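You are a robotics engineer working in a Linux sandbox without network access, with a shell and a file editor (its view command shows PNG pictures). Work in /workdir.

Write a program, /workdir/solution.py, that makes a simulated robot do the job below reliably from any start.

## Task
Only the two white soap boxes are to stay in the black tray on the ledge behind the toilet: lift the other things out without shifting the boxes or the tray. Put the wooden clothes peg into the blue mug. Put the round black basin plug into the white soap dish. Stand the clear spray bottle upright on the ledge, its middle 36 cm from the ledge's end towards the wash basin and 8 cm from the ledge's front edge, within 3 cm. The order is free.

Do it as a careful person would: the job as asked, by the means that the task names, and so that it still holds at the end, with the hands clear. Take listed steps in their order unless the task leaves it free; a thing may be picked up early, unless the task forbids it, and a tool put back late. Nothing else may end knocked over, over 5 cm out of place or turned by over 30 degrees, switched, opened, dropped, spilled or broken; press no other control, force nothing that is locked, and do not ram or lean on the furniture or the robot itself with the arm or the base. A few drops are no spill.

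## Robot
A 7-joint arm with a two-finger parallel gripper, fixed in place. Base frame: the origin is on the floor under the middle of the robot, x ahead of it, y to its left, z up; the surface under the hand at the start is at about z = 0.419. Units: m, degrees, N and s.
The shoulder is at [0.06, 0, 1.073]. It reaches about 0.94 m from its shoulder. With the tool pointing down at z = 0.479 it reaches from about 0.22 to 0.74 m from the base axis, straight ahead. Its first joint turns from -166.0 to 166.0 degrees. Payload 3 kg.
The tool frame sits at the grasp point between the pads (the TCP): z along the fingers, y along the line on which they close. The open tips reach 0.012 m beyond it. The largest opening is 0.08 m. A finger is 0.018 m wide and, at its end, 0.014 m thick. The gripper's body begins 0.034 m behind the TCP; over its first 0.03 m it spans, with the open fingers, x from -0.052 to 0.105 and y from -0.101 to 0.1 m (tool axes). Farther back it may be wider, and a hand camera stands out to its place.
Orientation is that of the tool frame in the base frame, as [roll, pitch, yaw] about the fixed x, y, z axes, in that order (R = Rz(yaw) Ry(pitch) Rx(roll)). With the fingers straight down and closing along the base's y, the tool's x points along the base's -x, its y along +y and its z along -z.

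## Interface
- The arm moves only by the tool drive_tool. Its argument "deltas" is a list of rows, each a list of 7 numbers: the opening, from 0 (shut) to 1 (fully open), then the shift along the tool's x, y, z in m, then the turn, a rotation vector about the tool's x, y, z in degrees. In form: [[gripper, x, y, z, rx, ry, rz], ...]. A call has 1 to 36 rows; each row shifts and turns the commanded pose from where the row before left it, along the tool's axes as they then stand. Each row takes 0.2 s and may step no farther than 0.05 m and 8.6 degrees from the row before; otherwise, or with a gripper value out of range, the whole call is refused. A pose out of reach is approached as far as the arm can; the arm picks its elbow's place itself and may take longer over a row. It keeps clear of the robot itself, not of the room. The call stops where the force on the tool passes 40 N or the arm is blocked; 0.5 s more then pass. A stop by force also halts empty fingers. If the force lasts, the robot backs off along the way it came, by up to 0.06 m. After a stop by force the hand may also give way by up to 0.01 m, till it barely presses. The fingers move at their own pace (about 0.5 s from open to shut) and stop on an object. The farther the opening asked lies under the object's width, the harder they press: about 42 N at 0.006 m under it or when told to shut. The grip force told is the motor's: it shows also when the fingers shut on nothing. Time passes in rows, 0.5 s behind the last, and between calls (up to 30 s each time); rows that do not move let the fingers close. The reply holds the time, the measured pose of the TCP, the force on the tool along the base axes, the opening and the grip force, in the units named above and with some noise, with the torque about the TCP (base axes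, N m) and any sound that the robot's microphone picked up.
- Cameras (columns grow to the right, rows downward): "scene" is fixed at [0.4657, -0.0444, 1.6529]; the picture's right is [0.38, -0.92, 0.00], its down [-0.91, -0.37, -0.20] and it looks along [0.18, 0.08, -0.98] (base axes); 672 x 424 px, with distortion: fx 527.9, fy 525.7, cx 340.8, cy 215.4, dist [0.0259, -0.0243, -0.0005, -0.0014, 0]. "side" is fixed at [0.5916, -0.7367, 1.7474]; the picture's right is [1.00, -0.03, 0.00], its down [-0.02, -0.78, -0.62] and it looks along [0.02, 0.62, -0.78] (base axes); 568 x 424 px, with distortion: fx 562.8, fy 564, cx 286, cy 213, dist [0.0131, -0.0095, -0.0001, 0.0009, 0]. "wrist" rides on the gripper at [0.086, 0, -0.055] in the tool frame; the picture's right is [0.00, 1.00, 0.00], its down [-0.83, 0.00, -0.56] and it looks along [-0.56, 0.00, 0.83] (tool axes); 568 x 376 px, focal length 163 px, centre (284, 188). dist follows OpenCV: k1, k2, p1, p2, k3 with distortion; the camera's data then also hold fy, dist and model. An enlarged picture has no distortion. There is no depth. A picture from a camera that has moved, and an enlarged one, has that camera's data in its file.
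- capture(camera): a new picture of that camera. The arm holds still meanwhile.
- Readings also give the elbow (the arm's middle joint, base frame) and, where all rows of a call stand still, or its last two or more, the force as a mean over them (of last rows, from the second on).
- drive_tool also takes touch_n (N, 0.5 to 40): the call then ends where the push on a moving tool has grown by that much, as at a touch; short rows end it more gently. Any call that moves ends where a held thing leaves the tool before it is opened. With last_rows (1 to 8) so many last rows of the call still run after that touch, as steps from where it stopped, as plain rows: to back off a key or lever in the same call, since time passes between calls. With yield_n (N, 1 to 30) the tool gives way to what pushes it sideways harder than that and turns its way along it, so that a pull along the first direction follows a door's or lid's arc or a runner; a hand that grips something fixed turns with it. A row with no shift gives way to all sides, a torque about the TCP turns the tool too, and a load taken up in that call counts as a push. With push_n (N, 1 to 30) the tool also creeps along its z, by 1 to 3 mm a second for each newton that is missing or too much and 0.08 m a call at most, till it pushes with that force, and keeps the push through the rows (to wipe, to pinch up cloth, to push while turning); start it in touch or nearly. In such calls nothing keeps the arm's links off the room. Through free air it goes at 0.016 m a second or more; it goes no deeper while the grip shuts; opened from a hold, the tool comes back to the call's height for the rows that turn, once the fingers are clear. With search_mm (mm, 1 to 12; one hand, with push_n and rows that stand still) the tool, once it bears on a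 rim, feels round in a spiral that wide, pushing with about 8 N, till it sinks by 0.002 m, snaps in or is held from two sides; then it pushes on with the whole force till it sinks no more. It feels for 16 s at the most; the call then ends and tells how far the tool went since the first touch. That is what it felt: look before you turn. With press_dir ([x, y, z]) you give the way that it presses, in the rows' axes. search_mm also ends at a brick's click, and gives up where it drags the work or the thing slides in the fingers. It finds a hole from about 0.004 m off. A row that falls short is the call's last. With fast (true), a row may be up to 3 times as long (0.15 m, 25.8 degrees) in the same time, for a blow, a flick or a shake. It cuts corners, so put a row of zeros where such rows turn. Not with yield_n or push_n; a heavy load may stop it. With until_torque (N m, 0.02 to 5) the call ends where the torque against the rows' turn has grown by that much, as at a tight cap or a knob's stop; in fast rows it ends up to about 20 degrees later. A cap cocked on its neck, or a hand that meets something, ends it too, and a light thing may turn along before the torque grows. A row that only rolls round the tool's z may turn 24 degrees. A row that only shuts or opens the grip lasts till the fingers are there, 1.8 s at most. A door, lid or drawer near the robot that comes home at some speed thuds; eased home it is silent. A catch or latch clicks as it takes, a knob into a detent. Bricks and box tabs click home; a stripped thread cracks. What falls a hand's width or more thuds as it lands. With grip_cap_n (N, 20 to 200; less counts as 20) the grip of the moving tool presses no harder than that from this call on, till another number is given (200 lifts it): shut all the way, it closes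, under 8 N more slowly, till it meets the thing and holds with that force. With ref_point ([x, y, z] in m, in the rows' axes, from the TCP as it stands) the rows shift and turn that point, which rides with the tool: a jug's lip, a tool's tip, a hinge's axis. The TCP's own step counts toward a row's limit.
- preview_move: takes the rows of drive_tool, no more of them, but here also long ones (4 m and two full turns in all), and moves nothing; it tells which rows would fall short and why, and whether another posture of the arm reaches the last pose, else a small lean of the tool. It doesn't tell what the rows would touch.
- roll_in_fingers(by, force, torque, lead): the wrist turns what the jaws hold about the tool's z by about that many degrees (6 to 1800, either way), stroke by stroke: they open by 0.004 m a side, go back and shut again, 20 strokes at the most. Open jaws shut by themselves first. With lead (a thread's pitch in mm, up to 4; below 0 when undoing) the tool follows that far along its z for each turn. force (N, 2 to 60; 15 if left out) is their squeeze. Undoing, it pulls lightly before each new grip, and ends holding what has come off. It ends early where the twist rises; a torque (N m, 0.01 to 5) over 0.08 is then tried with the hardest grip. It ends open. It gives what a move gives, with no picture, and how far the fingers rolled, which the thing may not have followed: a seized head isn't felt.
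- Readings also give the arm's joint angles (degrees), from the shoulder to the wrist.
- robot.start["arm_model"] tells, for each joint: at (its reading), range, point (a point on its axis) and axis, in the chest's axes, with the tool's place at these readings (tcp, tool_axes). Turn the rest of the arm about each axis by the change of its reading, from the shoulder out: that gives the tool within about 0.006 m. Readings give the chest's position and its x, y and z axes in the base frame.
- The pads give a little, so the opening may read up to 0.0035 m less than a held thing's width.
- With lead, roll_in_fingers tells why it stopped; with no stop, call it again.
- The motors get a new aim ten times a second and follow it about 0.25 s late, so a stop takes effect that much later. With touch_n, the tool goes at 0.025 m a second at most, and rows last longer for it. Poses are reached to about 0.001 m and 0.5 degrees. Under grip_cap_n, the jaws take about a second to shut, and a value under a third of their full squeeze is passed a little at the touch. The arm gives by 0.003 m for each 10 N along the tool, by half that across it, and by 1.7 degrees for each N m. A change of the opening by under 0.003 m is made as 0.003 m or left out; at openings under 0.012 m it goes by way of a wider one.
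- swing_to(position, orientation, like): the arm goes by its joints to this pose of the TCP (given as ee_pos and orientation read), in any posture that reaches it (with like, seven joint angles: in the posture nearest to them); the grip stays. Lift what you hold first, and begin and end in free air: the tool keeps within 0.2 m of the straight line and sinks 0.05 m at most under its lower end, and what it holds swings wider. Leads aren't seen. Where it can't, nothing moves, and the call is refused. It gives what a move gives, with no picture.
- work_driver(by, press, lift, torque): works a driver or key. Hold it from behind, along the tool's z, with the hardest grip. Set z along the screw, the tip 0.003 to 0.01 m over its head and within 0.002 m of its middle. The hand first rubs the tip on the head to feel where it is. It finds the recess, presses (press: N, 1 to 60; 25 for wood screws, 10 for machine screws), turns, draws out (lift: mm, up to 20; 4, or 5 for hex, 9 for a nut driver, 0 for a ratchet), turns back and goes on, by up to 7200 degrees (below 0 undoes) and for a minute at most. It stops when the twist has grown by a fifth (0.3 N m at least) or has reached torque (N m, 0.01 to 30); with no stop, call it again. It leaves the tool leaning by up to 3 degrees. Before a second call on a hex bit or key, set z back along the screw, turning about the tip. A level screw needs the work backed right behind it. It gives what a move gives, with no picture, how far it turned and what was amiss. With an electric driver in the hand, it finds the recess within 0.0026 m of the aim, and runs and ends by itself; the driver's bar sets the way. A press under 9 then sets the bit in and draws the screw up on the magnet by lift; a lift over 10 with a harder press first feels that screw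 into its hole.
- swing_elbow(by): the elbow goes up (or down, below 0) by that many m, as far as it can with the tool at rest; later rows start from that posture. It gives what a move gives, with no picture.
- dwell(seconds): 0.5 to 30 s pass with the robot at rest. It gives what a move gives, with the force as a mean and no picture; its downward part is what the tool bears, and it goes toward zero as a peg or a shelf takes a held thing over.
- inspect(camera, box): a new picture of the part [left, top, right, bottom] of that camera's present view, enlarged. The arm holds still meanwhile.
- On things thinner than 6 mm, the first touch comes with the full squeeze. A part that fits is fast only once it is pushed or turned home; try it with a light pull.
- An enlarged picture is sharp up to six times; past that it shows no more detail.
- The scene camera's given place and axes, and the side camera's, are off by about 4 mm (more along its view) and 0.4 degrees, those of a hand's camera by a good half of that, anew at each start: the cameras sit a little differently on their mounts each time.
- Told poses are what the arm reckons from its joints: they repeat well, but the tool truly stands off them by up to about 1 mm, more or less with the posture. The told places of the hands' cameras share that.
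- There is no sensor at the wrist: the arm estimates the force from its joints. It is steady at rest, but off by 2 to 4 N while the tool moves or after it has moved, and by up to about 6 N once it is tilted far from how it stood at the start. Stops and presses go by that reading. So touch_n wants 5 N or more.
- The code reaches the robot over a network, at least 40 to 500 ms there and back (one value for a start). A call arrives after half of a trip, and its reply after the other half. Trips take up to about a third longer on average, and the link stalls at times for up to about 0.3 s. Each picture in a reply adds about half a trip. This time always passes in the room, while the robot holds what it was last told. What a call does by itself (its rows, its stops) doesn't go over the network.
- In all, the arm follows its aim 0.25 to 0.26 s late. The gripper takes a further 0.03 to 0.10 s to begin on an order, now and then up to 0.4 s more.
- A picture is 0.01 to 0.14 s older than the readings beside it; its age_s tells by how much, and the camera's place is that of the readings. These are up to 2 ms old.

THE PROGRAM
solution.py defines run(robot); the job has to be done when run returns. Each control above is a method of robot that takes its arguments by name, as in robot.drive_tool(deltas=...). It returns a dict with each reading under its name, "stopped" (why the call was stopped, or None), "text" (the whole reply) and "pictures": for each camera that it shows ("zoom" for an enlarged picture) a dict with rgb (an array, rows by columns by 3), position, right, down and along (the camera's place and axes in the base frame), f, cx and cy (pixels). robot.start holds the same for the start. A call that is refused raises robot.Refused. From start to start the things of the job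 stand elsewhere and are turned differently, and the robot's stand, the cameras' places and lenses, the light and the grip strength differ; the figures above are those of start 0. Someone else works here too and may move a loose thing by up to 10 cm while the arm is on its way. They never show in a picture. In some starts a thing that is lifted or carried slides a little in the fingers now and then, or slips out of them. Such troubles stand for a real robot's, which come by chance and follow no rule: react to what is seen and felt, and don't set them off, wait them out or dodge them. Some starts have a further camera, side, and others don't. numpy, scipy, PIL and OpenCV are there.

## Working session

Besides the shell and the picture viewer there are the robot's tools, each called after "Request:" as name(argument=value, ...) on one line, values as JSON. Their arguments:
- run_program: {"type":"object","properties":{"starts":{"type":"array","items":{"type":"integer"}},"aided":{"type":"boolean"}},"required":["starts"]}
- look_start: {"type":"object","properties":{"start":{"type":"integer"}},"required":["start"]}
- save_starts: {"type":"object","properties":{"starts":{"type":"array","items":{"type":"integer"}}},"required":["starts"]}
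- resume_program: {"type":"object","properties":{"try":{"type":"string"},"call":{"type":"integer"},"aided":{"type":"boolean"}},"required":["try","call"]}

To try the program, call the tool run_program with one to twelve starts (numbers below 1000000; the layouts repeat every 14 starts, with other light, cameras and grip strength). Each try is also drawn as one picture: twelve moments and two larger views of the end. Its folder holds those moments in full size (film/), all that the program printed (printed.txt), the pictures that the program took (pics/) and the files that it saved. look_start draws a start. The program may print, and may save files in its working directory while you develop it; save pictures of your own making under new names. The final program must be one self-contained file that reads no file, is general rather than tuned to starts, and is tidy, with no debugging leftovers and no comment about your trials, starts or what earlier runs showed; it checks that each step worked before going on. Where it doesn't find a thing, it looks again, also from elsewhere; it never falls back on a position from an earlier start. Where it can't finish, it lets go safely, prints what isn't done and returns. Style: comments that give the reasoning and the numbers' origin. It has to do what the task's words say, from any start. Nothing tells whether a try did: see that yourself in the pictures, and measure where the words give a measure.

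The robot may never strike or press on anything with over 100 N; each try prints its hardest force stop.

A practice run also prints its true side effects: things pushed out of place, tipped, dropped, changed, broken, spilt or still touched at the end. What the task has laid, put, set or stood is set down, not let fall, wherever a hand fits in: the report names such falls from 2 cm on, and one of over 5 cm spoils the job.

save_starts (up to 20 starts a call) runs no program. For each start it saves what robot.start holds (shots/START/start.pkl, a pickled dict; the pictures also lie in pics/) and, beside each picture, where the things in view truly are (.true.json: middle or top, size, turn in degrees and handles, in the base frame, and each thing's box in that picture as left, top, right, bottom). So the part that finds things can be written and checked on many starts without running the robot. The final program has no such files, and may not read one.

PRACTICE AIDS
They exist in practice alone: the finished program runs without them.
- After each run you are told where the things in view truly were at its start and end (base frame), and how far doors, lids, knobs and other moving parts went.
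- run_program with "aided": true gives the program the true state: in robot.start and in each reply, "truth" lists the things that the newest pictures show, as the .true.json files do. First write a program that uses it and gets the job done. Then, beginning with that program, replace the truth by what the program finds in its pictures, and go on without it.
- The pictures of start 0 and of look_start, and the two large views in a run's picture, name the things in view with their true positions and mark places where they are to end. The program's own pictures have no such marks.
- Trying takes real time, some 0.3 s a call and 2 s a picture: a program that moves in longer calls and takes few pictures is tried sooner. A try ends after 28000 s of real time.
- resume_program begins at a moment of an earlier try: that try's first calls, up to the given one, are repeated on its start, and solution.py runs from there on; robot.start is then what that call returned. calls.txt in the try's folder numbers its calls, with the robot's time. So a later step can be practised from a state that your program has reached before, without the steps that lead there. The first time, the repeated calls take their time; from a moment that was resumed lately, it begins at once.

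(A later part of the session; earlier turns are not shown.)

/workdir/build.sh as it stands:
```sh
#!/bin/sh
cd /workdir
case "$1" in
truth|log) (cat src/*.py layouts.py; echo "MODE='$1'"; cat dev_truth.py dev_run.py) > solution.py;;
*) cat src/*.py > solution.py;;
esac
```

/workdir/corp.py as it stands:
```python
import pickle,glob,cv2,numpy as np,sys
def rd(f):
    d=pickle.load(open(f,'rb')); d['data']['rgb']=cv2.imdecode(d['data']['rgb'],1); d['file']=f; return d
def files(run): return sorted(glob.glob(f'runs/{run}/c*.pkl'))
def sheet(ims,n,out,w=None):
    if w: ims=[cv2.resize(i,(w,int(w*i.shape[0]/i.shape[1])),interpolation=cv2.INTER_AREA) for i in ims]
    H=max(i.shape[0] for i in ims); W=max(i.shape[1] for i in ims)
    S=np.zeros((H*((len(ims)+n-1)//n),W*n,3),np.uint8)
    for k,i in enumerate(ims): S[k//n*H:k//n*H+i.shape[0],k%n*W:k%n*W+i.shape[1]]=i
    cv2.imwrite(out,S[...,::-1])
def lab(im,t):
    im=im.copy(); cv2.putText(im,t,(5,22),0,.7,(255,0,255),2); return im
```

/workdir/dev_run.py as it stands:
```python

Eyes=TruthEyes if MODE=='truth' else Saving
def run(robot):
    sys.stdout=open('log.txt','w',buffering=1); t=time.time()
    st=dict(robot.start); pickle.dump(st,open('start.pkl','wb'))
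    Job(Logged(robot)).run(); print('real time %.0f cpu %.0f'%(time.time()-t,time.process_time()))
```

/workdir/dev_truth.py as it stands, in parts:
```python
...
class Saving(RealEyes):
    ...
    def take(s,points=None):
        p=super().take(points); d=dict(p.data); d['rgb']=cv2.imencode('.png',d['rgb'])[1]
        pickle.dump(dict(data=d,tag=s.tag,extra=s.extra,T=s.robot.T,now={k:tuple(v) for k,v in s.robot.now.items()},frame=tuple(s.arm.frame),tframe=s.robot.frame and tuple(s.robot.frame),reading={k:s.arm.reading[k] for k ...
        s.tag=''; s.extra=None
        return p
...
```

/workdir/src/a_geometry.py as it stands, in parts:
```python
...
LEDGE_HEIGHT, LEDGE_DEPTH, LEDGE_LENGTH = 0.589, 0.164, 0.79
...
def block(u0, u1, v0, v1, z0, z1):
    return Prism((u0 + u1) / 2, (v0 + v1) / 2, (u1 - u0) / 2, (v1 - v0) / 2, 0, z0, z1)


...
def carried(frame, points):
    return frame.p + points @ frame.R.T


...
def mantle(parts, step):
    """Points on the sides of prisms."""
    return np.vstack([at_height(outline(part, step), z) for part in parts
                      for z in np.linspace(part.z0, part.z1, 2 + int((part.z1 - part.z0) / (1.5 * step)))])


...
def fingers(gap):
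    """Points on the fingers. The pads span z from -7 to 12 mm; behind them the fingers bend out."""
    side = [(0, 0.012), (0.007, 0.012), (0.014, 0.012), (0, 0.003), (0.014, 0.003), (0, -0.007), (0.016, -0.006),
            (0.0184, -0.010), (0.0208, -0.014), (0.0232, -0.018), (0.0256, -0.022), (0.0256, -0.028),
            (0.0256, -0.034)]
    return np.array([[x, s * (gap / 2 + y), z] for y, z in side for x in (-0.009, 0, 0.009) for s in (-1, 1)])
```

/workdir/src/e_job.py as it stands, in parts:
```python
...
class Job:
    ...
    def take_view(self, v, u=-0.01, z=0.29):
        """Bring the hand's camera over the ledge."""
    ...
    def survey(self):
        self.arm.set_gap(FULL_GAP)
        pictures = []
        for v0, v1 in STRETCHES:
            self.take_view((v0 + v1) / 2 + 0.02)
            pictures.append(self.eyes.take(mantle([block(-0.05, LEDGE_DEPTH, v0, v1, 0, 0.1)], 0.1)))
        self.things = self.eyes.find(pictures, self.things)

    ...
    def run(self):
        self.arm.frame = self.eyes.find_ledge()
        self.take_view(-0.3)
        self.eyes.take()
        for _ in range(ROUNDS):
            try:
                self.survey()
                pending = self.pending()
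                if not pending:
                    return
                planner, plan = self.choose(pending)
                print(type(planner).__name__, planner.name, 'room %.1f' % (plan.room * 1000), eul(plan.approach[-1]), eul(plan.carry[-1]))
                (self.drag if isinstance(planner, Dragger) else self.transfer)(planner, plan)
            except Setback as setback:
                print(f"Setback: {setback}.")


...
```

View /workdir/v/a.png

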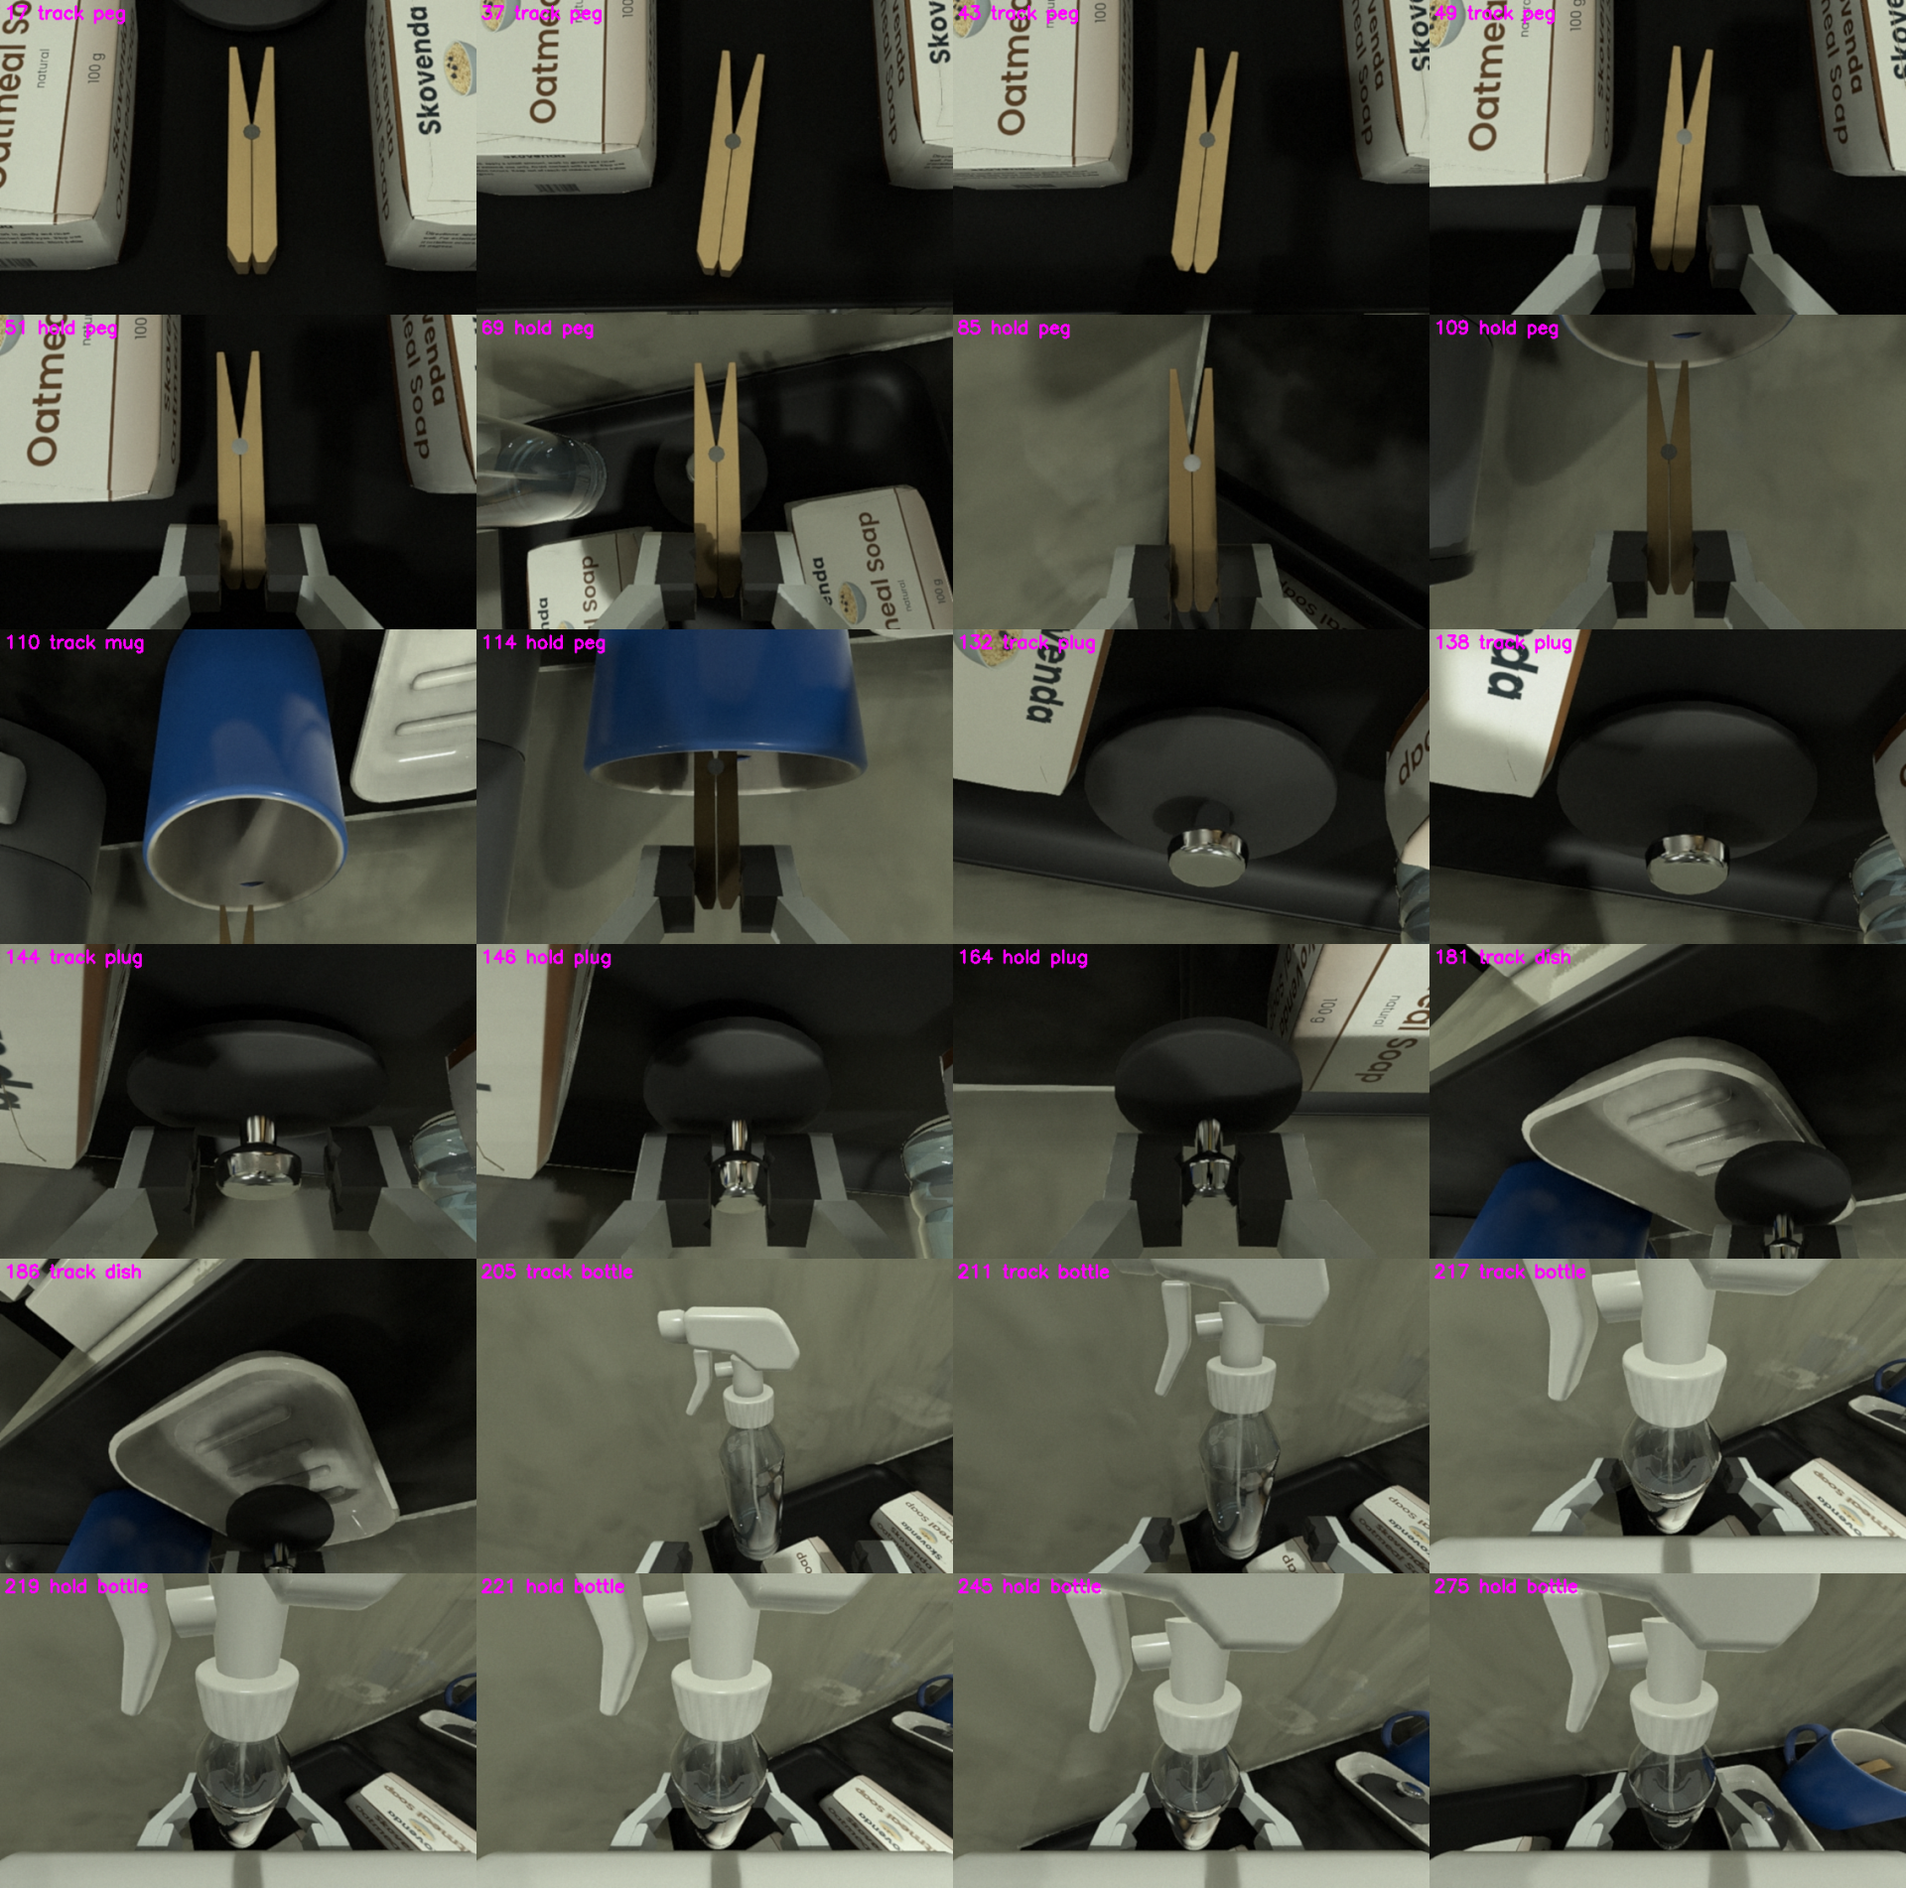

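```bash
cd /workdir && python - <<'EOF'
s=open('src/e_job.py').read()
s=s.replace("""            pictures.append(self.eyes.take(mantle([block(-0.05, LEDGE_DEPTH, v0, v1, 0, 0.1)], 0.1)))
""","""            pictures += [self.eyes.take(), self.eyes.take(mantle([block(-0.05, LEDGE_DEPTH, v0, v1, 0, 0.1)], 0.1))]
""")
s=s.replace("""        self.take_view(-0.3)
        self.eyes.take()
""","""        self.eyes.tag='pads'; self.eyes.take(carried(self.arm.pose, fingers(0.09)))
        self.take_view(-0.3)
        self.eyes.tag='first'; self.eyes.take()
        self.eyes.tag='pads'; self.eyes.take(carried(self.arm.pose, fingers(0.09)))
""")
open('src/e_job.py','w').write(s)
EOF
./build.sh truth
```

```text
(no output)
```

Request:
run_program(starts=[29,32,33,34,35,36,37,38,39,41], aided=true)

```text
start 29: the program ran to its end; ended at 263 s after 285 calls; force stops 0; side effects: none; picture: runs/013_start29/film.png
truly, at the start (base frame, m): clothes peg middle [0.356, 0.655, 0.598], turned 45.0 degrees; mug middle [0.692, 0.408, 0.636], turned 45.0 degrees; plain spray bottle middle [0.357, 0.781, 0.675], turned -65.0 degrees; toilet ledge top [0.618, 0.462, 0.589], turned -45.0 degrees; basin plug middle [0.41, 0.714, 0.608], turned -45.0 degrees; soap dish middle [0.602, 0.459, 0.601], turned 45.0 degrees; flush button middle [0.654, 0.456, 0.998], slid to -0.0 (shut 0.0, open 0.012); soap box middle [0.408, 0.617, 0.61], turned 45.0 degrees; beige jaw middle [0.348, 0.658, 0.598], turned to -0.0 degrees (shut 0.0, open 16.0); plain spray head middle [0.355, 0.787, 0.699], turned -65.0 degrees
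truly, at the end (base frame, m): clothes peg middle [0.682, 0.395, 0.617], turned -177.0 degrees; mug middle [0.692, 0.408, 0.636], turned 45.0 degrees; plain spray bottle middle [0.549, 0.532, 0.671], turned -79.0 degrees; toilet ledge top [0.618, 0.462, 0.589], turned -45.0 degrees; basin plug middle [0.604, 0.459, 0.613], turned -95.0 degrees; soap dish middle [0.602, 0.459, 0.601], turned 45.0 degrees; plain spray trigger middle [0.544, 0.557, 0.763], turned to -0.0 degrees (shut 0.0, open 22.0); plain spray head middle [0.548, 0.538, 0.695], turned -79.0 degrees; soap box middle [0.313, 0.712, 0.61], turned 45.0 degrees; soap box middle [0.408, 0.617, 0.61], turned 45.0 degrees; tray middle [0.371, 0.678, 0.597], turned -45.0 degrees; flush button middle [0.654, 0.456, 0.998], slid to -0.0 (shut 0.0, open 0.012); hand spray trigger middle [0.288, 0.645, 0.465], turned to -0.0 degrees (shut 0.0, open 10.0); hand spray middle [0.259, 0.615, 0.445], turned -45.0 degrees
truly, parts that move: flush button slides from 0 (shut) to 12 (open) mm: -0 at the start, -0 to -0 on the way, -0 at the end; beige jaw turns from 0 (shut) to 16 (open) degrees: -0 at the start, -0 to -0 on the way, -0 at the end; dispenser key slides from 0 (shut) to 8 (open) mm: -0 at the start, -0 to -0 on the way, -0 at the end; hand spray trigger turns from 0 (shut) to 10 (open) degrees: -0 at the start, -0 to -0 on the way, -0 at the end; plain spray trigger turns from 0 (shut) to 22 (open) degrees: -0 at the start, -0 to -0 on the way, -0 at the end; angle valve knob turns from 0 (shut) to 90 (open) degrees: 90 at the start, 90 to 90 on the way, 90 at the end; toilet lid turns from 0 (shut) to 99 (open) degrees: -0 at the start, -0 to -0 on the way, -0 at the end; toilet seat turns from 0 (shut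) to 97 (open) degrees: -0 at the start, -0 to -0 on the way, -0 at the end

start 32: the program ran to its end; ended at 247 s after 296 calls; force stops 0; side effects: none; picture: runs/013_start32/film.png
truly, at the start (base frame, m): clothes peg middle [0.665, 0.261, 0.598], turned 0.0 degrees; mug middle [0.703, -0.18, 0.636], turned 0.0 degrees; plain spray bottle middle [0.755, 0.35, 0.675], turned -110.0 degrees; toilet ledge top [0.713, -0.06, 0.589], turned -90.0 degrees; basin plug middle [0.745, 0.265, 0.608], turned -90.0 degrees; soap dish middle [0.675, -0.08, 0.601], turned 0.0 degrees; plain spray head middle [0.757, 0.355, 0.699], turned -110.0 degrees; plain spray trigger middle [0.764, 0.373, 0.767], turned to -0.0 degrees (shut 0.0, open 22.0); soap box middle [0.675, 0.332, 0.61], turned 0.0 degrees; beige jaw middle [0.662, 0.269, 0.598], turned to -0.0 degrees (shut 0.0, open 16.0)
truly, at the end (base frame, m): clothes peg middle [0.7, -0.186, 0.631], turned 140.0 degrees; mug middle [0.703, -0.18, 0.636], turned 0.0 degrees; plain spray bottle middle [0.713, 0.04, 0.671], turned -114.0 degrees; toilet ledge top [0.713, -0.06, 0.589], turned -90.0 degrees; basin plug middle [0.676, -0.079, 0.613], turned -140.0 degrees; soap dish middle [0.675, -0.08, 0.601], turned 0.0 degrees; plain spray trigger middle [0.723, 0.063, 0.763], turned to -0.0 degrees (shut 0.0, open 22.0); plain spray head middle [0.715, 0.045, 0.695], turned -114.0 degrees; soap box middle [0.675, 0.332, 0.61], turned 0.0 degrees; soap box middle [0.675, 0.198, 0.61], turned 0.0 degrees; tray middle [0.692, 0.267, 0.597], turned -90.0 degrees; flush button middle [0.735, -0.09, 0.998], slid to -0.0 (shut 0.0, open 0.012); hand spray trigger middle [0.61, 0.302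, 0.465], turned to -0.0 degrees (shut 0.0, open 10.0); hand spray middle [0.568, 0.302, 0.445], turned -90.0 degrees
truly, parts that move: plain spray trigger turns from 0 (shut) to 22 (open) degrees: -0 at the start, -0 to -0 on the way, -0 at the end; beige jaw turns from 0 (shut) to 16 (open) degrees: -0 at the start, -0 to -0 on the way, -0 at the end; flush button slides from 0 (shut) to 12 (open) mm: -0 at the start, -0 to -0 on the way, -0 at the end; hand spray trigger turns from 0 (shut) to 10 (open) degrees: -0 at the start, -0 to -0 on the way, -0 at the end; dispenser key slides from 0 (shut) to 8 (open) mm: -0 at the start, -0 to -0 on the way, -0 at the end; angle valve knob turns from 0 (shut) to 90 (open) degrees: 90 at the start, 90 to 90 on the way, 90 at the end; toilet lid turns from 0 (shut) to 99 (open) degrees: -0 at the start, -0 to -0 on the way, -0 at the end; toilet seat turns from 0 (shut) to 97 (open) degrees: -0 at the start, -0 to -0 on the way, -0 at the end

start 33: the program ran to its end; ended at 257 s after 289 calls; force stops 0; side effects: none; picture: runs/013_start33/film.png
truly, at the start (base frame, m): clothes peg middle [0.32, 0.62, 0.598], turned 45.0 degrees; mug middle [0.66, 0.335, 0.636], turned 45.0 degrees; plain spray bottle middle [0.321, 0.746, 0.675], turned -65.0 degrees; toilet ledge top [0.582, 0.427, 0.589], turned -45.0 degrees; basin plug middle [0.374, 0.679, 0.608], turned -45.0 degrees; soap dish middle [0.569, 0.386, 0.601], turned 45.0 degrees; flush button middle [0.618, 0.421, 0.998], slid to -0.0 (shut 0.0, open 0.012); soap box middle [0.372, 0.582, 0.61], turned 45.0 degrees; dispenser lid middle [0.76, 0.23, 0.771], turned -80.0 degrees; beige jaw middle [0.313, 0.623, 0.598],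 turned to -0.0 degrees (shut 0.0, open 16.0)
truly, at the end (base frame, m): clothes peg middle [0.65, 0.334, 0.63], turned -130.0 degrees; mug middle [0.66, 0.335, 0.636], turned 45.0 degrees; plain spray bottle middle [0.513, 0.498, 0.671], turned -70.0 degrees; toilet ledge top [0.582, 0.427, 0.589], turned -45.0 degrees; basin plug middle [0.569, 0.386, 0.613], turned -94.0 degrees; soap dish middle [0.569, 0.386, 0.601], turned 45.0 degrees; plain spray trigger middle [0.504, 0.521, 0.763], turned to -0.0 degrees (shut 0.0, open 22.0); plain spray head middle [0.511, 0.504, 0.695], turned -70.0 degrees; soap box middle [0.278, 0.677, 0.61], turned 45.0 degrees; soap box middle [0.372, 0.582, 0.61], turned 45.0 degrees; tray middle [0.335, 0.643, 0.597], turned -45.0 degrees; flush button middle [0.618, 0.421, 0.998], slid to -0.0 (shut 0.0, open 0.012); hand spray trigger middle [0.253, 0.609, 0.465], turned to -0.0 degrees (shut 0.0, open 10.0); hand spray middle [0.223, 0.58, 0.445], turned -45.0 degrees
truly, parts that move: flush button slides from 0 (shut) to 12 (open) mm: -0 at the start, -0 to -0 on the way, -0 at the end; beige jaw turns from 0 (shut) to 16 (open) degrees: -0 at the start, -0 to -0 on the way, -0 at the end; dispenser key slides from 0 (shut) to 8 (open) mm: -0 at the start, -0 to -0 on the way, -0 at the end; hand spray trigger turns from 0 (shut) to 10 (open) degrees: -0 at the start, -0 to -0 on the way, -0 at the end; plain spray trigger turns from 0 (shut) to 22 (open) degrees: -0 at the start, -0 to -0 on the way, -0 at the end; angle valve knob turns from 0 (shut) to 90 (open) degrees: 90 at the start, 90 to 90 on the way, 90 at the end; toilet lid turns from 0 (shut) to 99 (open) degrees: -0 at the start, -0 to -0 on the way, -0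 at the end; toilet seat turns from 0 (shut) to 97 (open) degrees: -0 at the start, -0 to -0 on the way, -0 at the end

start 34: the program ran to its end; ended at 222 s after 281 calls; force stops 0; side effects: none; picture: runs/013_start34/film.png
truly, at the start (base frame, m): clothes peg middle [0.665, 0.211, 0.598], turned 0.0 degrees; mug middle [0.701, -0.23, 0.636], turned 0.0 degrees; plain spray bottle middle [0.755, 0.3, 0.675], turned -110.0 degrees; toilet ledge top [0.714, -0.11, 0.589], turned -90.0 degrees; basin plug middle [0.745, 0.215, 0.608], turned -90.0 degrees; soap dish middle [0.731, -0.119, 0.601], turned -15.0 degrees; plain spray head middle [0.757, 0.306, 0.699], turned -110.0 degrees; flush button middle [0.735, -0.14, 0.998], slid to -0.0 (shut 0.0, open 0.012); soap box middle [0.675, 0.148, 0.61], turned 0.0 degrees; soap box middle [0.675, 0.282, 0.61], turned 0.0 degrees; beige jaw middle [0.661, 0.219, 0.598], turned to -0.0 degrees (shut 0.0, open 16.0); tray middle [0.692, 0.217, 0.597], turned -90.0 degrees
truly, at the end (base frame, m): clothes peg middle [0.693, -0.233, 0.628], turned 148.0 degrees; mug middle [0.701, -0.23, 0.636], turned 0.0 degrees; plain spray bottle middle [0.714, -0.01, 0.671], turned -100.0 degrees; toilet ledge top [0.714, -0.11, 0.589], turned -90.0 degrees; basin plug middle [0.719, -0.115, 0.613], turned -72.0 degrees; soap dish middle [0.731, -0.119, 0.601], turned -15.0 degrees; plain spray trigger middle [0.718, 0.015, 0.763], turned to -0.0 degrees (shut 0.0, open 22.0); plain spray head middle [0.715, -0.004, 0.695], turned -100.0 degrees; soap box middle [0.675, 0.282, 0.61], turned 0.0 degrees; soap box middle [0.675, 0.148, 0.61], turned 0.0 degrees; tray middle [0.692, 0.217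, 0.597], turned -90.0 degrees; flush button middle [0.735, -0.14, 0.998], slid to -0.0 (shut 0.0, open 0.012); hand spray trigger middle [0.61, 0.252, 0.465], turned to -0.0 degrees (shut 0.0, open 10.0); hand spray middle [0.568, 0.252, 0.445], turned -90.0 degrees
truly, parts that move: flush button slides from 0 (shut) to 12 (open) mm: -0 at the start, -0 to -0 on the way, -0 at the end; beige jaw turns from 0 (shut) to 16 (open) degrees: -0 at the start, -0 to -0 on the way, -0 at the end; plain spray trigger turns from 0 (shut) to 22 (open) degrees: -0 at the start, -0 to -0 on the way, -0 at the end; dispenser key slides from 0 (shut) to 8 (open) mm: -0 at the start, -0 to -0 on the way, -0 at the end; hand spray trigger turns from 0 (shut) to 10 (open) degrees: -0 at the start, -0 to -0 on the way, -0 at the end; angle valve knob turns from 0 (shut) to 90 (open) degrees: 90 at the start, 90 to 90 on the way, 90 at the end; toilet lid turns from 0 (shut) to 99 (open) degrees: -0 at the start, -0 to -0 on the way, -0 at the end; toilet seat turns from 0 (shut) to 97 (open) degrees: -0 at the start, -0 to -0 on the way, -0 at the end

start 35: the program ran to its end; ended at 326 s after 286 calls; force stops 0; side effects: none; picture: runs/013_start35/film.png
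truly, at the start (base frame, m): clothes peg middle [0.356, 0.655, 0.598], turned 45.0 degrees; mug middle [0.72, 0.396, 0.636], turned -132.0 degrees; plain spray bottle middle [0.357, 0.781, 0.675], turned -65.0 degrees; toilet ledge top [0.618, 0.462, 0.589], turned -45.0 degrees; basin plug middle [0.41, 0.714, 0.608], turned -45.0 degrees; soap dish middle [0.607, 0.424, 0.601], turned 45.0 degrees; flush button middle [0.654, 0.456, 0.998], slid to -0.0 (shut 0.0, open 0.012); soap box middle [0.408, 0.617, 0.61], turned 45.0 degrees; dispenser lid middle [0.798, 0.268, 0.771], turned -80.0 degrees
truly, at the end (base frame, m): clothes peg middle [0.729, 0.414, 0.619], turned 24.0 degrees; mug middle [0.72, 0.396, 0.636], turned -132.0 degrees; plain spray bottle middle [0.548, 0.533, 0.671], turned -78.0 degrees; toilet ledge top [0.618, 0.462, 0.589], turned -45.0 degrees; basin plug middle [0.609, 0.427, 0.613], turned -74.0 degrees; soap dish middle [0.607, 0.423, 0.601], turned 45.0 degrees; plain spray trigger middle [0.543, 0.558, 0.763], turned to -0.0 degrees (shut 0.0, open 22.0); plain spray head middle [0.546, 0.539, 0.695], turned -78.0 degrees; soap box middle [0.313, 0.712, 0.61], turned 45.0 degrees; soap box middle [0.408, 0.617, 0.61], turned 45.0 degrees; tray middle [0.371, 0.678, 0.597], turned -45.0 degrees; flush button middle [0.654, 0.456, 0.998], slid to -0.0 (shut 0.0, open 0.012); hand spray trigger middle [0.288, 0.645, 0.465], turned to -0.0 degrees (shut 0.0, open 10.0); hand spray middle [0.259, 0.615, 0.445], turned -45.0 degrees
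truly, parts that move: flush button slides from 0 (shut) to 12 (open) mm: -0 at the start, -0 to -0 on the way, -0 at the end; beige jaw turns from 0 (shut) to 16 (open) degrees: -0 at the start, -0 to -0 on the way, -0 at the end; dispenser key slides from 0 (shut) to 8 (open) mm: -0 at the start, -0 to -0 on the way, -0 at the end; hand spray trigger turns from 0 (shut) to 10 (open) degrees: -0 at the start, -0 to -0 on the way, -0 at the end; plain spray trigger turns from 0 (shut) to 22 (open) degrees: -0 at the start, -0 to -0 on the way, -0 at the end; angle valve knob turns from 0 (shut) to 90 (open) degrees: 90 at the start, 90 to 90 on the way, 90 at the end; toilet lid turns from 0 (shut) to 99 (open) degrees: -0 at the start, -0 to -0 on the way, -0 at the end; toilet seat turns from 0 (shut) to 97 (open) degrees: -0 at the start, -0 to -0 on the way, -0 at the end

start 36: the program ran to its end; ended at 262 s after 289 calls; force stops 0; side effects: none; picture: runs/013_start36/film.png
truly, at the start (base frame, m): clothes peg middle [0.715, 0.211, 0.598], turned 0.0 degrees; mug middle [0.778, -0.265, 0.636], turned 0.0 degrees; plain spray bottle middle [0.805, 0.3, 0.675], turned -110.0 degrees; toilet ledge top [0.763, -0.11, 0.589], turned -90.0 degrees; basin plug middle [0.795, 0.215, 0.608], turned -90.0 degrees; soap dish middle [0.75, -0.128, 0.601], turned 95.0 degrees; plain spray head middle [0.807, 0.305, 0.699], turned -110.0 degrees
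truly, at the end (base frame, m): clothes peg middle [0.774, -0.264, 0.63], turned 170.0 degrees; mug middle [0.778, -0.265, 0.636], turned 0.0 degrees; plain spray bottle middle [0.762, -0.011, 0.671], turned -118.0 degrees; toilet ledge top [0.763, -0.11, 0.589], turned -90.0 degrees; basin plug middle [0.749, -0.128, 0.613], turned -129.0 degrees; soap dish middle [0.75, -0.128, 0.601], turned 95.0 degrees; plain spray trigger middle [0.774, 0.011, 0.763], turned to -0.0 degrees (shut 0.0, open 22.0); plain spray head middle [0.765, -0.005, 0.695], turned -118.0 degrees; soap box middle [0.725, 0.282, 0.61], turned 0.0 degrees; soap box middle [0.725, 0.148, 0.61], turned 0.0 degrees; tray middle [0.742, 0.217, 0.597], turned -90.0 degrees; flush button middle [0.785, -0.14, 0.998], slid to -0.0 (shut 0.0, open 0.012); hand spray trigger middle [0.66, 0.252, 0.465], turned to -0.0 degrees (shut 0.0, open 10.0); hand spray middle [0.618, 0.252, 0.445], turned -90.0 degrees
truly, parts that move: plain spray trigger turns from 0 (shut) to 22 (open) degrees: -0 at the start, -0 to -0 on the way, -0 at the end; beige jaw turns from 0 (shut) to 16 (open) degrees: -0 at the start, -0 to -0 on the way, -0 at the end; flush button slides from 0 (shut) to 12 (open) mm: -0 at the start, -0 to -0 on the way, -0 at the end; dispenser key slides from 0 (shut) to 8 (open) mm: -0 at the start, -0 to -0 on the way, -0 at the end; hand spray trigger turns from 0 (shut) to 10 (open) degrees: -0 at the start, -0 to -0 on the way, -0 at the end; angle valve knob turns from 0 (shut) to 90 (open) degrees: 90 at the start, 90 to 90 on the way, 90 at the end; toilet lid turns from 0 (shut) to 99 (open) degrees: -0 at the start, -0 to -0 on the way, -0 at the end; toilet seat turns from 0 (shut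) to 97 (open) degrees: -0 at the start, -0 to -0 on the way, -0 at the end

start 37: the program ran to its end; ended at 287 s after 284 calls; force stops 0; side effects: none; picture: runs/013_start37/film.png
truly, at the start (base frame, m): clothes peg middle [0.62, -0.321, 0.598], turned -45.0 degrees; mug middle [0.333, -0.696, 0.636], turned -45.0 degrees; plain spray bottle middle [0.746, -0.322, 0.675], turned -155.0 degrees; toilet ledge top [0.427, -0.582, 0.589], turned -135.0 degrees; basin plug middle [0.679, -0.375, 0.608], turned -135.0 degrees; soap dish middle [0.406, -0.59, 0.601], turned -1.0 degrees; flush button middle [0.42, -0.618, 0.998], slid to -0.0 (shut 0.0, open 0.012); soap box middle [0.582, -0.373, 0.61], turned -45.0 degrees
truly, at the end (base frame, m): clothes peg middle [0.334, -0.693, 0.631], turned 119.0 degrees; mug middle [0.333, -0.696, 0.636], turned -45.0 degrees; plain spray bottle middle [0.499, -0.511, 0.671], turned -145.0 degrees; toilet ledge top [0.427, -0.582, 0.589], turned -135.0 degrees; basin plug middle [0.407, -0.589, 0.613], turned -179.0 degrees; soap dish middle [0.406, -0.59, 0.601], turned -1.0 degrees; plain spray trigger middle [0.52, -0.497, 0.763], turned to -0.0 degrees (shut 0.0, open 22.0); plain spray head middle [0.504, -0.508, 0.695], turned -145.0 degrees; soap box middle [0.677, -0.278, 0.61], turned -45.0 degrees; soap box middle [0.582, -0.373, 0.61], turned -45.0 degrees; tray middle [0.643, -0.336, 0.597], turned -135.0 degrees; flush button middle [0.42, -0.618, 0.998], slid to -0.0 (shut 0.0, open 0.012); hand spray trigger middle [0.609, -0.253, 0.465], turned to -0.0 degrees (shut 0.0, open 10.0); hand spray middle [0.58, -0.223, 0.445], turned -135.0 degrees
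truly, parts that move: flush button slides from 0 (shut) to 12 (open) mm: -0 at the start, -0 to -0 on the way, -0 at the end; beige jaw turns from 0 (shut) to 16 (open) degrees: -0 at the start, -0 to -0 on the way, -0 at the end; plain spray trigger turns from 0 (shut) to 22 (open) degrees: -0 at the start, -0 to -0 on the way, -0 at the end; dispenser key slides from 0 (shut) to 8 (open) mm: -0 at the start, -0 to -0 on the way, -0 at the end; hand spray trigger turns from 0 (shut) to 10 (open) degrees: -0 at the start, -0 to -0 on the way, -0 at the end; angle valve knob turns from 0 (shut) to 90 (open) degrees: 90 at the start, 90 to 90 on the way, 90 at the end; toilet lid turns from 0 (shut) to 99 (open) degrees: -0 at the start, -0 to -0 on the way, -0 at the end; toilet seat turns from 0 (shut) to 97 (open) degrees: -0 at the start, -0 to -0 on the way, -0 at the end

start 38: the program ran to its end; ended at 328 s after 281 calls; force stops 0; side effects: none; picture: runs/013_start38/film.png
truly, at the start (base frame, m): clothes peg middle [0.356, 0.655, 0.598], turned 45.0 degrees; mug middle [0.693, 0.407, 0.636], turned 45.0 degrees; plain spray bottle middle [0.357, 0.781, 0.675], turned -65.0 degrees; toilet ledge top [0.618, 0.462, 0.589], turned -45.0 degrees; basin plug middle [0.41, 0.714, 0.608], turned -45.0 degrees; soap dish middle [0.602, 0.458, 0.601], turned 45.0 degrees; flush button middle [0.654, 0.456, 0.998], slid to -0.0 (shut 0.0, open 0.012); dispenser lid middle [0.793, 0.303, 0.771], turned -80.0 degrees
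truly, at the end (base frame, m): clothes peg middle [0.687, 0.405, 0.629], turned -152.0 degrees; mug middle [0.693, 0.407, 0.636], turned 45.0 degrees; plain spray bottle middle [0.548, 0.532, 0.671], turned -78.0 degrees; toilet ledge top [0.618, 0.462, 0.589], turned -45.0 degrees; basin plug middle [0.604, 0.458, 0.613], turned -95.0 degrees; soap dish middle [0.6, 0.458, 0.601], turned 45.0 degrees; plain spray trigger middle [0.542, 0.556, 0.763], turned to -0.0 degrees (shut 0.0, open 22.0); plain spray head middle [0.546, 0.538, 0.695], turned -78.0 degrees; soap box middle [0.313, 0.712, 0.61], turned 45.0 degrees; soap box middle [0.408, 0.617, 0.61], turned 45.0 degrees; tray middle [0.371, 0.678, 0.597], turned -45.0 degrees; flush button middle [0.654, 0.456, 0.998], slid to -0.0 (shut 0.0, open 0.012); hand spray trigger middle [0.288, 0.645, 0.465], turned to -0.0 degrees (shut 0.0, open 10.0); hand spray middle [0.259, 0.615, 0.445], turned -45.0 degrees
truly, parts that move: flush button slides from 0 (shut) to 12 (open) mm: -0 at the start, -0 to -0 on the way, -0 at the end; dispenser key slides from 0 (shut) to 8 (open) mm: -0 at the start, -0 to -0 on the way, -0 at the end; beige jaw turns from 0 (shut) to 16 (open) degrees: -0 at the start, -0 to -0 on the way, -0 at the end; plain spray trigger turns from 0 (shut) to 22 (open) degrees: -0 at the start, -0 to -0 on the way, -0 at the end; hand spray trigger turns from 0 (shut) to 10 (open) degrees: -0 at the start, -0 to -0 on the way, -0 at the end; angle valve knob turns from 0 (shut) to 90 (open) degrees: 90 at the start, 90 to 90 on the way, 90 at the end; toilet lid turns from 0 (shut) to 99 (open) degrees: -0 at the start, -0 to -0 on the way, -0 at the end; toilet seat turns from 0 (shut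) to 97 (open) degrees: -0 at the start, -0 to -0 on the way, -0 at the end

start 39: the program ran to its end; ended at 266 s after 290 calls; force stops 0; side effects: none; picture: runs/013_start39/film.png
truly, at the start (base frame, m): clothes peg middle [0.715, 0.211, 0.598], turned 0.0 degrees; mug middle [0.778, -0.257, 0.636], turned 0.0 degrees; plain spray bottle middle [0.805, 0.3, 0.675], turned -110.0 degrees; toilet ledge top [0.764, -0.11, 0.589], turned -90.0 degrees; basin plug middle [0.795, 0.215, 0.608], turned -90.0 degrees; soap dish middle [0.717, -0.122, 0.601], turned 92.0 degrees; plain spray head middle [0.807, 0.306, 0.699], turned -110.0 degrees; plain spray trigger middle [0.814, 0.324, 0.767], turned to -0.0 degrees (shut 0.0, open 22.0); beige jaw middle [0.711, 0.219, 0.598], turned to -0.0 degrees (shut 0.0, open 16.0); soap box middle [0.725, 0.148, 0.61], turned 0.0 degrees; soap box middle [0.725, 0.282, 0.61], turned 0.0 degrees
truly, at the end (base frame, m): clothes peg middle [0.772, -0.256, 0.629], turned 164.0 degrees; mug middle [0.778, -0.257, 0.636], turned 0.0 degrees; plain spray bottle middle [0.765, -0.01, 0.671], turned -119.0 degrees; toilet ledge top [0.764, -0.11, 0.589], turned -90.0 degrees; basin plug middle [0.717, -0.121, 0.613], turned -110.0 degrees; soap dish middle [0.717, -0.122, 0.601], turned 92.0 degrees; plain spray trigger middle [0.777, 0.011, 0.763], turned to -0.0 degrees (shut 0.0, open 22.0); plain spray head middle [0.767, -0.005, 0.695], turned -119.0 degrees; soap box middle [0.725, 0.282, 0.61], turned 0.0 degrees; soap box middle [0.725, 0.148, 0.61], turned 0.0 degrees; tray middle [0.742, 0.217, 0.597], turned -90.0 degrees; flush button middle [0.785, -0.14, 0.998], slid to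 -0.0 (shut 0.0, open 0.012); hand spray trigger middle [0.66, 0.252, 0.465], turned to -0.0 degrees (shut 0.0, open 10.0); hand spray middle [0.618, 0.252, 0.445], turned -90.0 degrees
truly, parts that move: plain spray trigger turns from 0 (shut) to 22 (open) degrees: -0 at the start, -0 to -0 on the way, -0 at the end; beige jaw turns from 0 (shut) to 16 (open) degrees: -0 at the start, -0 to -0 on the way, -0 at the end; flush button slides from 0 (shut) to 12 (open) mm: -0 at the start, -0 to -0 on the way, -0 at the end; dispenser key slides from 0 (shut) to 8 (open) mm: -0 at the start, -0 to -0 on the way, -0 at the end; hand spray trigger turns from 0 (shut) to 10 (open) degrees: -0 at the start, -0 to -0 on the way, -0 at the end; angle valve knob turns from 0 (shut) to 90 (open) degrees: 90 at the start, 90 to 90 on the way, 90 at the end; toilet lid turns from 0 (shut) to 99 (open) degrees: -0 at the start, -0 to -0 on the way, -0 at the end; toilet seat turns from 0 (shut) to 97 (open) degrees: -0 at the start, -0 to -0 on the way, -0 at the end

start 41: the program ran to its end; ended at 377 s after 306 calls; force stops 0; side effects: none; picture: runs/013_start41/film.png
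truly, at the start (base frame, m): clothes peg middle [0.497, 0.372, 0.598], turned 45.0 degrees; mug middle [0.831, 0.127, 0.636], turned 45.0 degrees; plain spray bottle middle [0.499, 0.499, 0.675], turned -65.0 degrees; toilet ledge top [0.759, 0.179, 0.589], turned -45.0 degrees; basin plug middle [0.552, 0.431, 0.608], turned -45.0 degrees; soap dish middle [0.741, 0.178, 0.601], turned 45.0 degrees; flush button middle [0.795, 0.173, 0.998], slid to -0.0 (shut 0.0, open 0.012)
truly, at the end (base frame, m): clothes peg middle [0.826, 0.133, 0.631], turned -103.0 degrees; mug middle [0.831, 0.127, 0.636], turned 45.0 degrees; plain spray bottle middle [0.689, 0.25, 0.671], turned -56.0 degrees; toilet ledge top [0.759, 0.179, 0.589], turned -45.0 degrees; basin plug middle [0.741, 0.178, 0.613], turned -95.0 degrees; soap dish middle [0.741, 0.178, 0.601], turned 45.0 degrees; plain spray trigger middle [0.675, 0.27, 0.763], turned to -0.0 degrees (shut 0.0, open 22.0); plain spray head middle [0.686, 0.255, 0.695], turned -56.0 degrees; soap box middle [0.549, 0.334, 0.61], turned 45.0 degrees; beige jaw middle [0.824, 0.128, 0.637], turned to -0.0 degrees (shut 0.0, open 16.0); tray middle [0.513, 0.395, 0.597], turned -45.0 degrees; soap box middle [0.455, 0.429, 0.61], turned 45.0 degrees; dispenser key middle [0.887, 0.015, 0.639], slid to -0.0 (shut 0.0, open 0.008); flush button middle [0.795, 0.173, 0.998], slid to -0.0 (shut 0.0, open 0.012); hand spray trigger middle [0.43, 0.362, 0.465], turned to -0.0 degrees (shut 0.0, open 10.0); hand spray middle [0.4, 0.332, 0.445], turned -45.0 degrees
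truly, parts that move: flush button slides from 0 (shut) to 12 (open) mm: -0 at the start, -0 to -0 on the way, -0 at the end; dispenser key slides from 0 (shut) to 8 (open) mm: -0 at the start, -0 to -0 on the way, -0 at the end; plain spray trigger turns from 0 (shut) to 22 (open) degrees: -0 at the start, -0 to -0 on the way, -0 at the end; beige jaw turns from 0 (shut) to 16 (open) degrees: -0 at the start, -0 to -0 on the way, -0 at the end; hand spray trigger turns from 0 (shut) to 10 (open) degrees: -0 at the start, -0 to -0 on the way, -0 at the end; angle valve knob turns from 0 (shut) to 90 (open) degrees: 90 at the start, 90 to 90 on the way, 90 at the end; toilet lid turns from 0 (shut) to 99 (open) degrees: -0 at the start, -0 to -0 on the way, -0 at the end; toilet seat turns from 0 (shut) to 97 (open) degrees: -0 at the start, -0 to -0 on the way, -0 at the end
```

```bash
cd /workdir; for d in runs/013_*; do echo "== $d"; grep -v "stopped in row\|real time" $d/log.txt | grep -v "TRUTH peg.*-0\.[56]" | cut -c1-150; done; df -h . | tail -1
```

```text
== runs/013_start29
Planner peg room 6.1 (0,55,180) (-20,15,0)
Planner plug room 7.2 (20,20,0) (-30,20,0)
Planner bottle room 8.0 (5,80,180) (-10,80,180)
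== runs/013_start32
Planner peg room 6.4 (0,55,180) (-20,15,0)
  [24 drive_tool t=25.1] TRUTH peg [ 0.032 -0.135  0.004  0.   ] -> [ 0.004 -0.144  0.004 -8.   ] tcp [-0.061 -0.136  0.067]
Setback: the peg isn't where it was.
Planner peg room 5.9 (-8,35,180) (-40,45,0)
Planner plug room 7.2 (20,20,0) (-30,20,0)
Planner bottle room 8.0 (0,80,180) (-5,80,180)
== runs/013_start33
Planner peg room 6.1 (0,55,180) (-20,15,0)
Planner plug room 7.2 (20,20,0) (-30,20,0)
Planner bottle room 8.0 (0,80,180) (-5,80,180)
== runs/013_start34
Planner peg room 6.4 (0,55,180) (-20,15,0)
Planner plug room 6.4 (20,20,0) (40,20,-0)
  [182 drive_tool t=151.1] TRUTH plug [ 0.085 -0.465  0.009  0.   ] -> [ 0.084 -0.465  0.004  0.   ] tcp [ 0.084 -0.466  0.038]
Planner bottle room 8.6 (-25,80,180) (-15,80,180)
== runs/013_start35
Planner peg room 6.1 (0,55,180) (-30,50,0)
Planner plug room 7.2 (20,20,0) (-10,20,-0)
  [181 drive_tool t=211.3] TRUTH plug [ 0.048 -0.479  0.006  0.   ] -> [ 0.049 -0.478  0.009  0.   ] tcp [ 0.046 -0.479  0.037]
Planner bottle room 8.0 (5,80,180) (-10,80,180)
Carrying the bottle: it slid in the fingers.
== runs/013_start36
Planner peg room 6.4 (0,55,180) (-20,15,0)
Planner plug room 7.2 (20,20,0) (-20,20,0)
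Planner bottle room 8.0 (0,80,180) (-10,80,180)
Carrying the bottle: it slid in the fingers.
== runs/013_start37
Planner peg room 3.3 (0,40,180) (-10,40,0)
Planner plug room 7.2 (20,20,0) (-25,20,-0)
Planner bottle room 8.6 (-25,80,180) (-15,80,180)
== runs/013_start38
Planner peg room 6.1 (0,55,180) (-20,15,0)
Planner plug room 7.2 (20,20,0) (-30,20,0)
  [134 drive_tool t=163.4] TRUTH plug [ 0.111 -0.135  0.004  0.   ] -> [ 0.113 -0.133  0.013  0.   ] tcp [ 0.111 -0.134  0.042]
Planner bottle room 8.0 (5,80,180) (-10,80,180)
== runs/013_start39
Planner peg room 6.4 (0,55,180) (-20,15,0)
Planner plug room 7.2 (20,20,0) (0,20,-0)
Planner bottle room 8.0 (0,80,180) (-10,80,180)
== runs/013_start41
Dragger peg room 10.9 (0,20,180) (0,20,180)
Planner peg room 3.4 (0,30,180) (-10,45,-0)
Planner plug room 7.2 (20,20,0) (-30,20,0)
Planner bottle room 8.6 (-25,80,180) (-15,80,180)
Setback: no free way to the next posture.
Setback: no free way to the next posture.
Setback: no free way to the next posture.
Setback: no free way to the next posture.
Setback: no free way to the next posture.
Setback: no free way to the next posture.
Setback: no free way to the next posture.
Setback: no free way to the next posture.
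Setback: no free way to the next posture.
Setback: no free way to the next posture.
/dev/vda        252G  2.5G   79G   4% /
```

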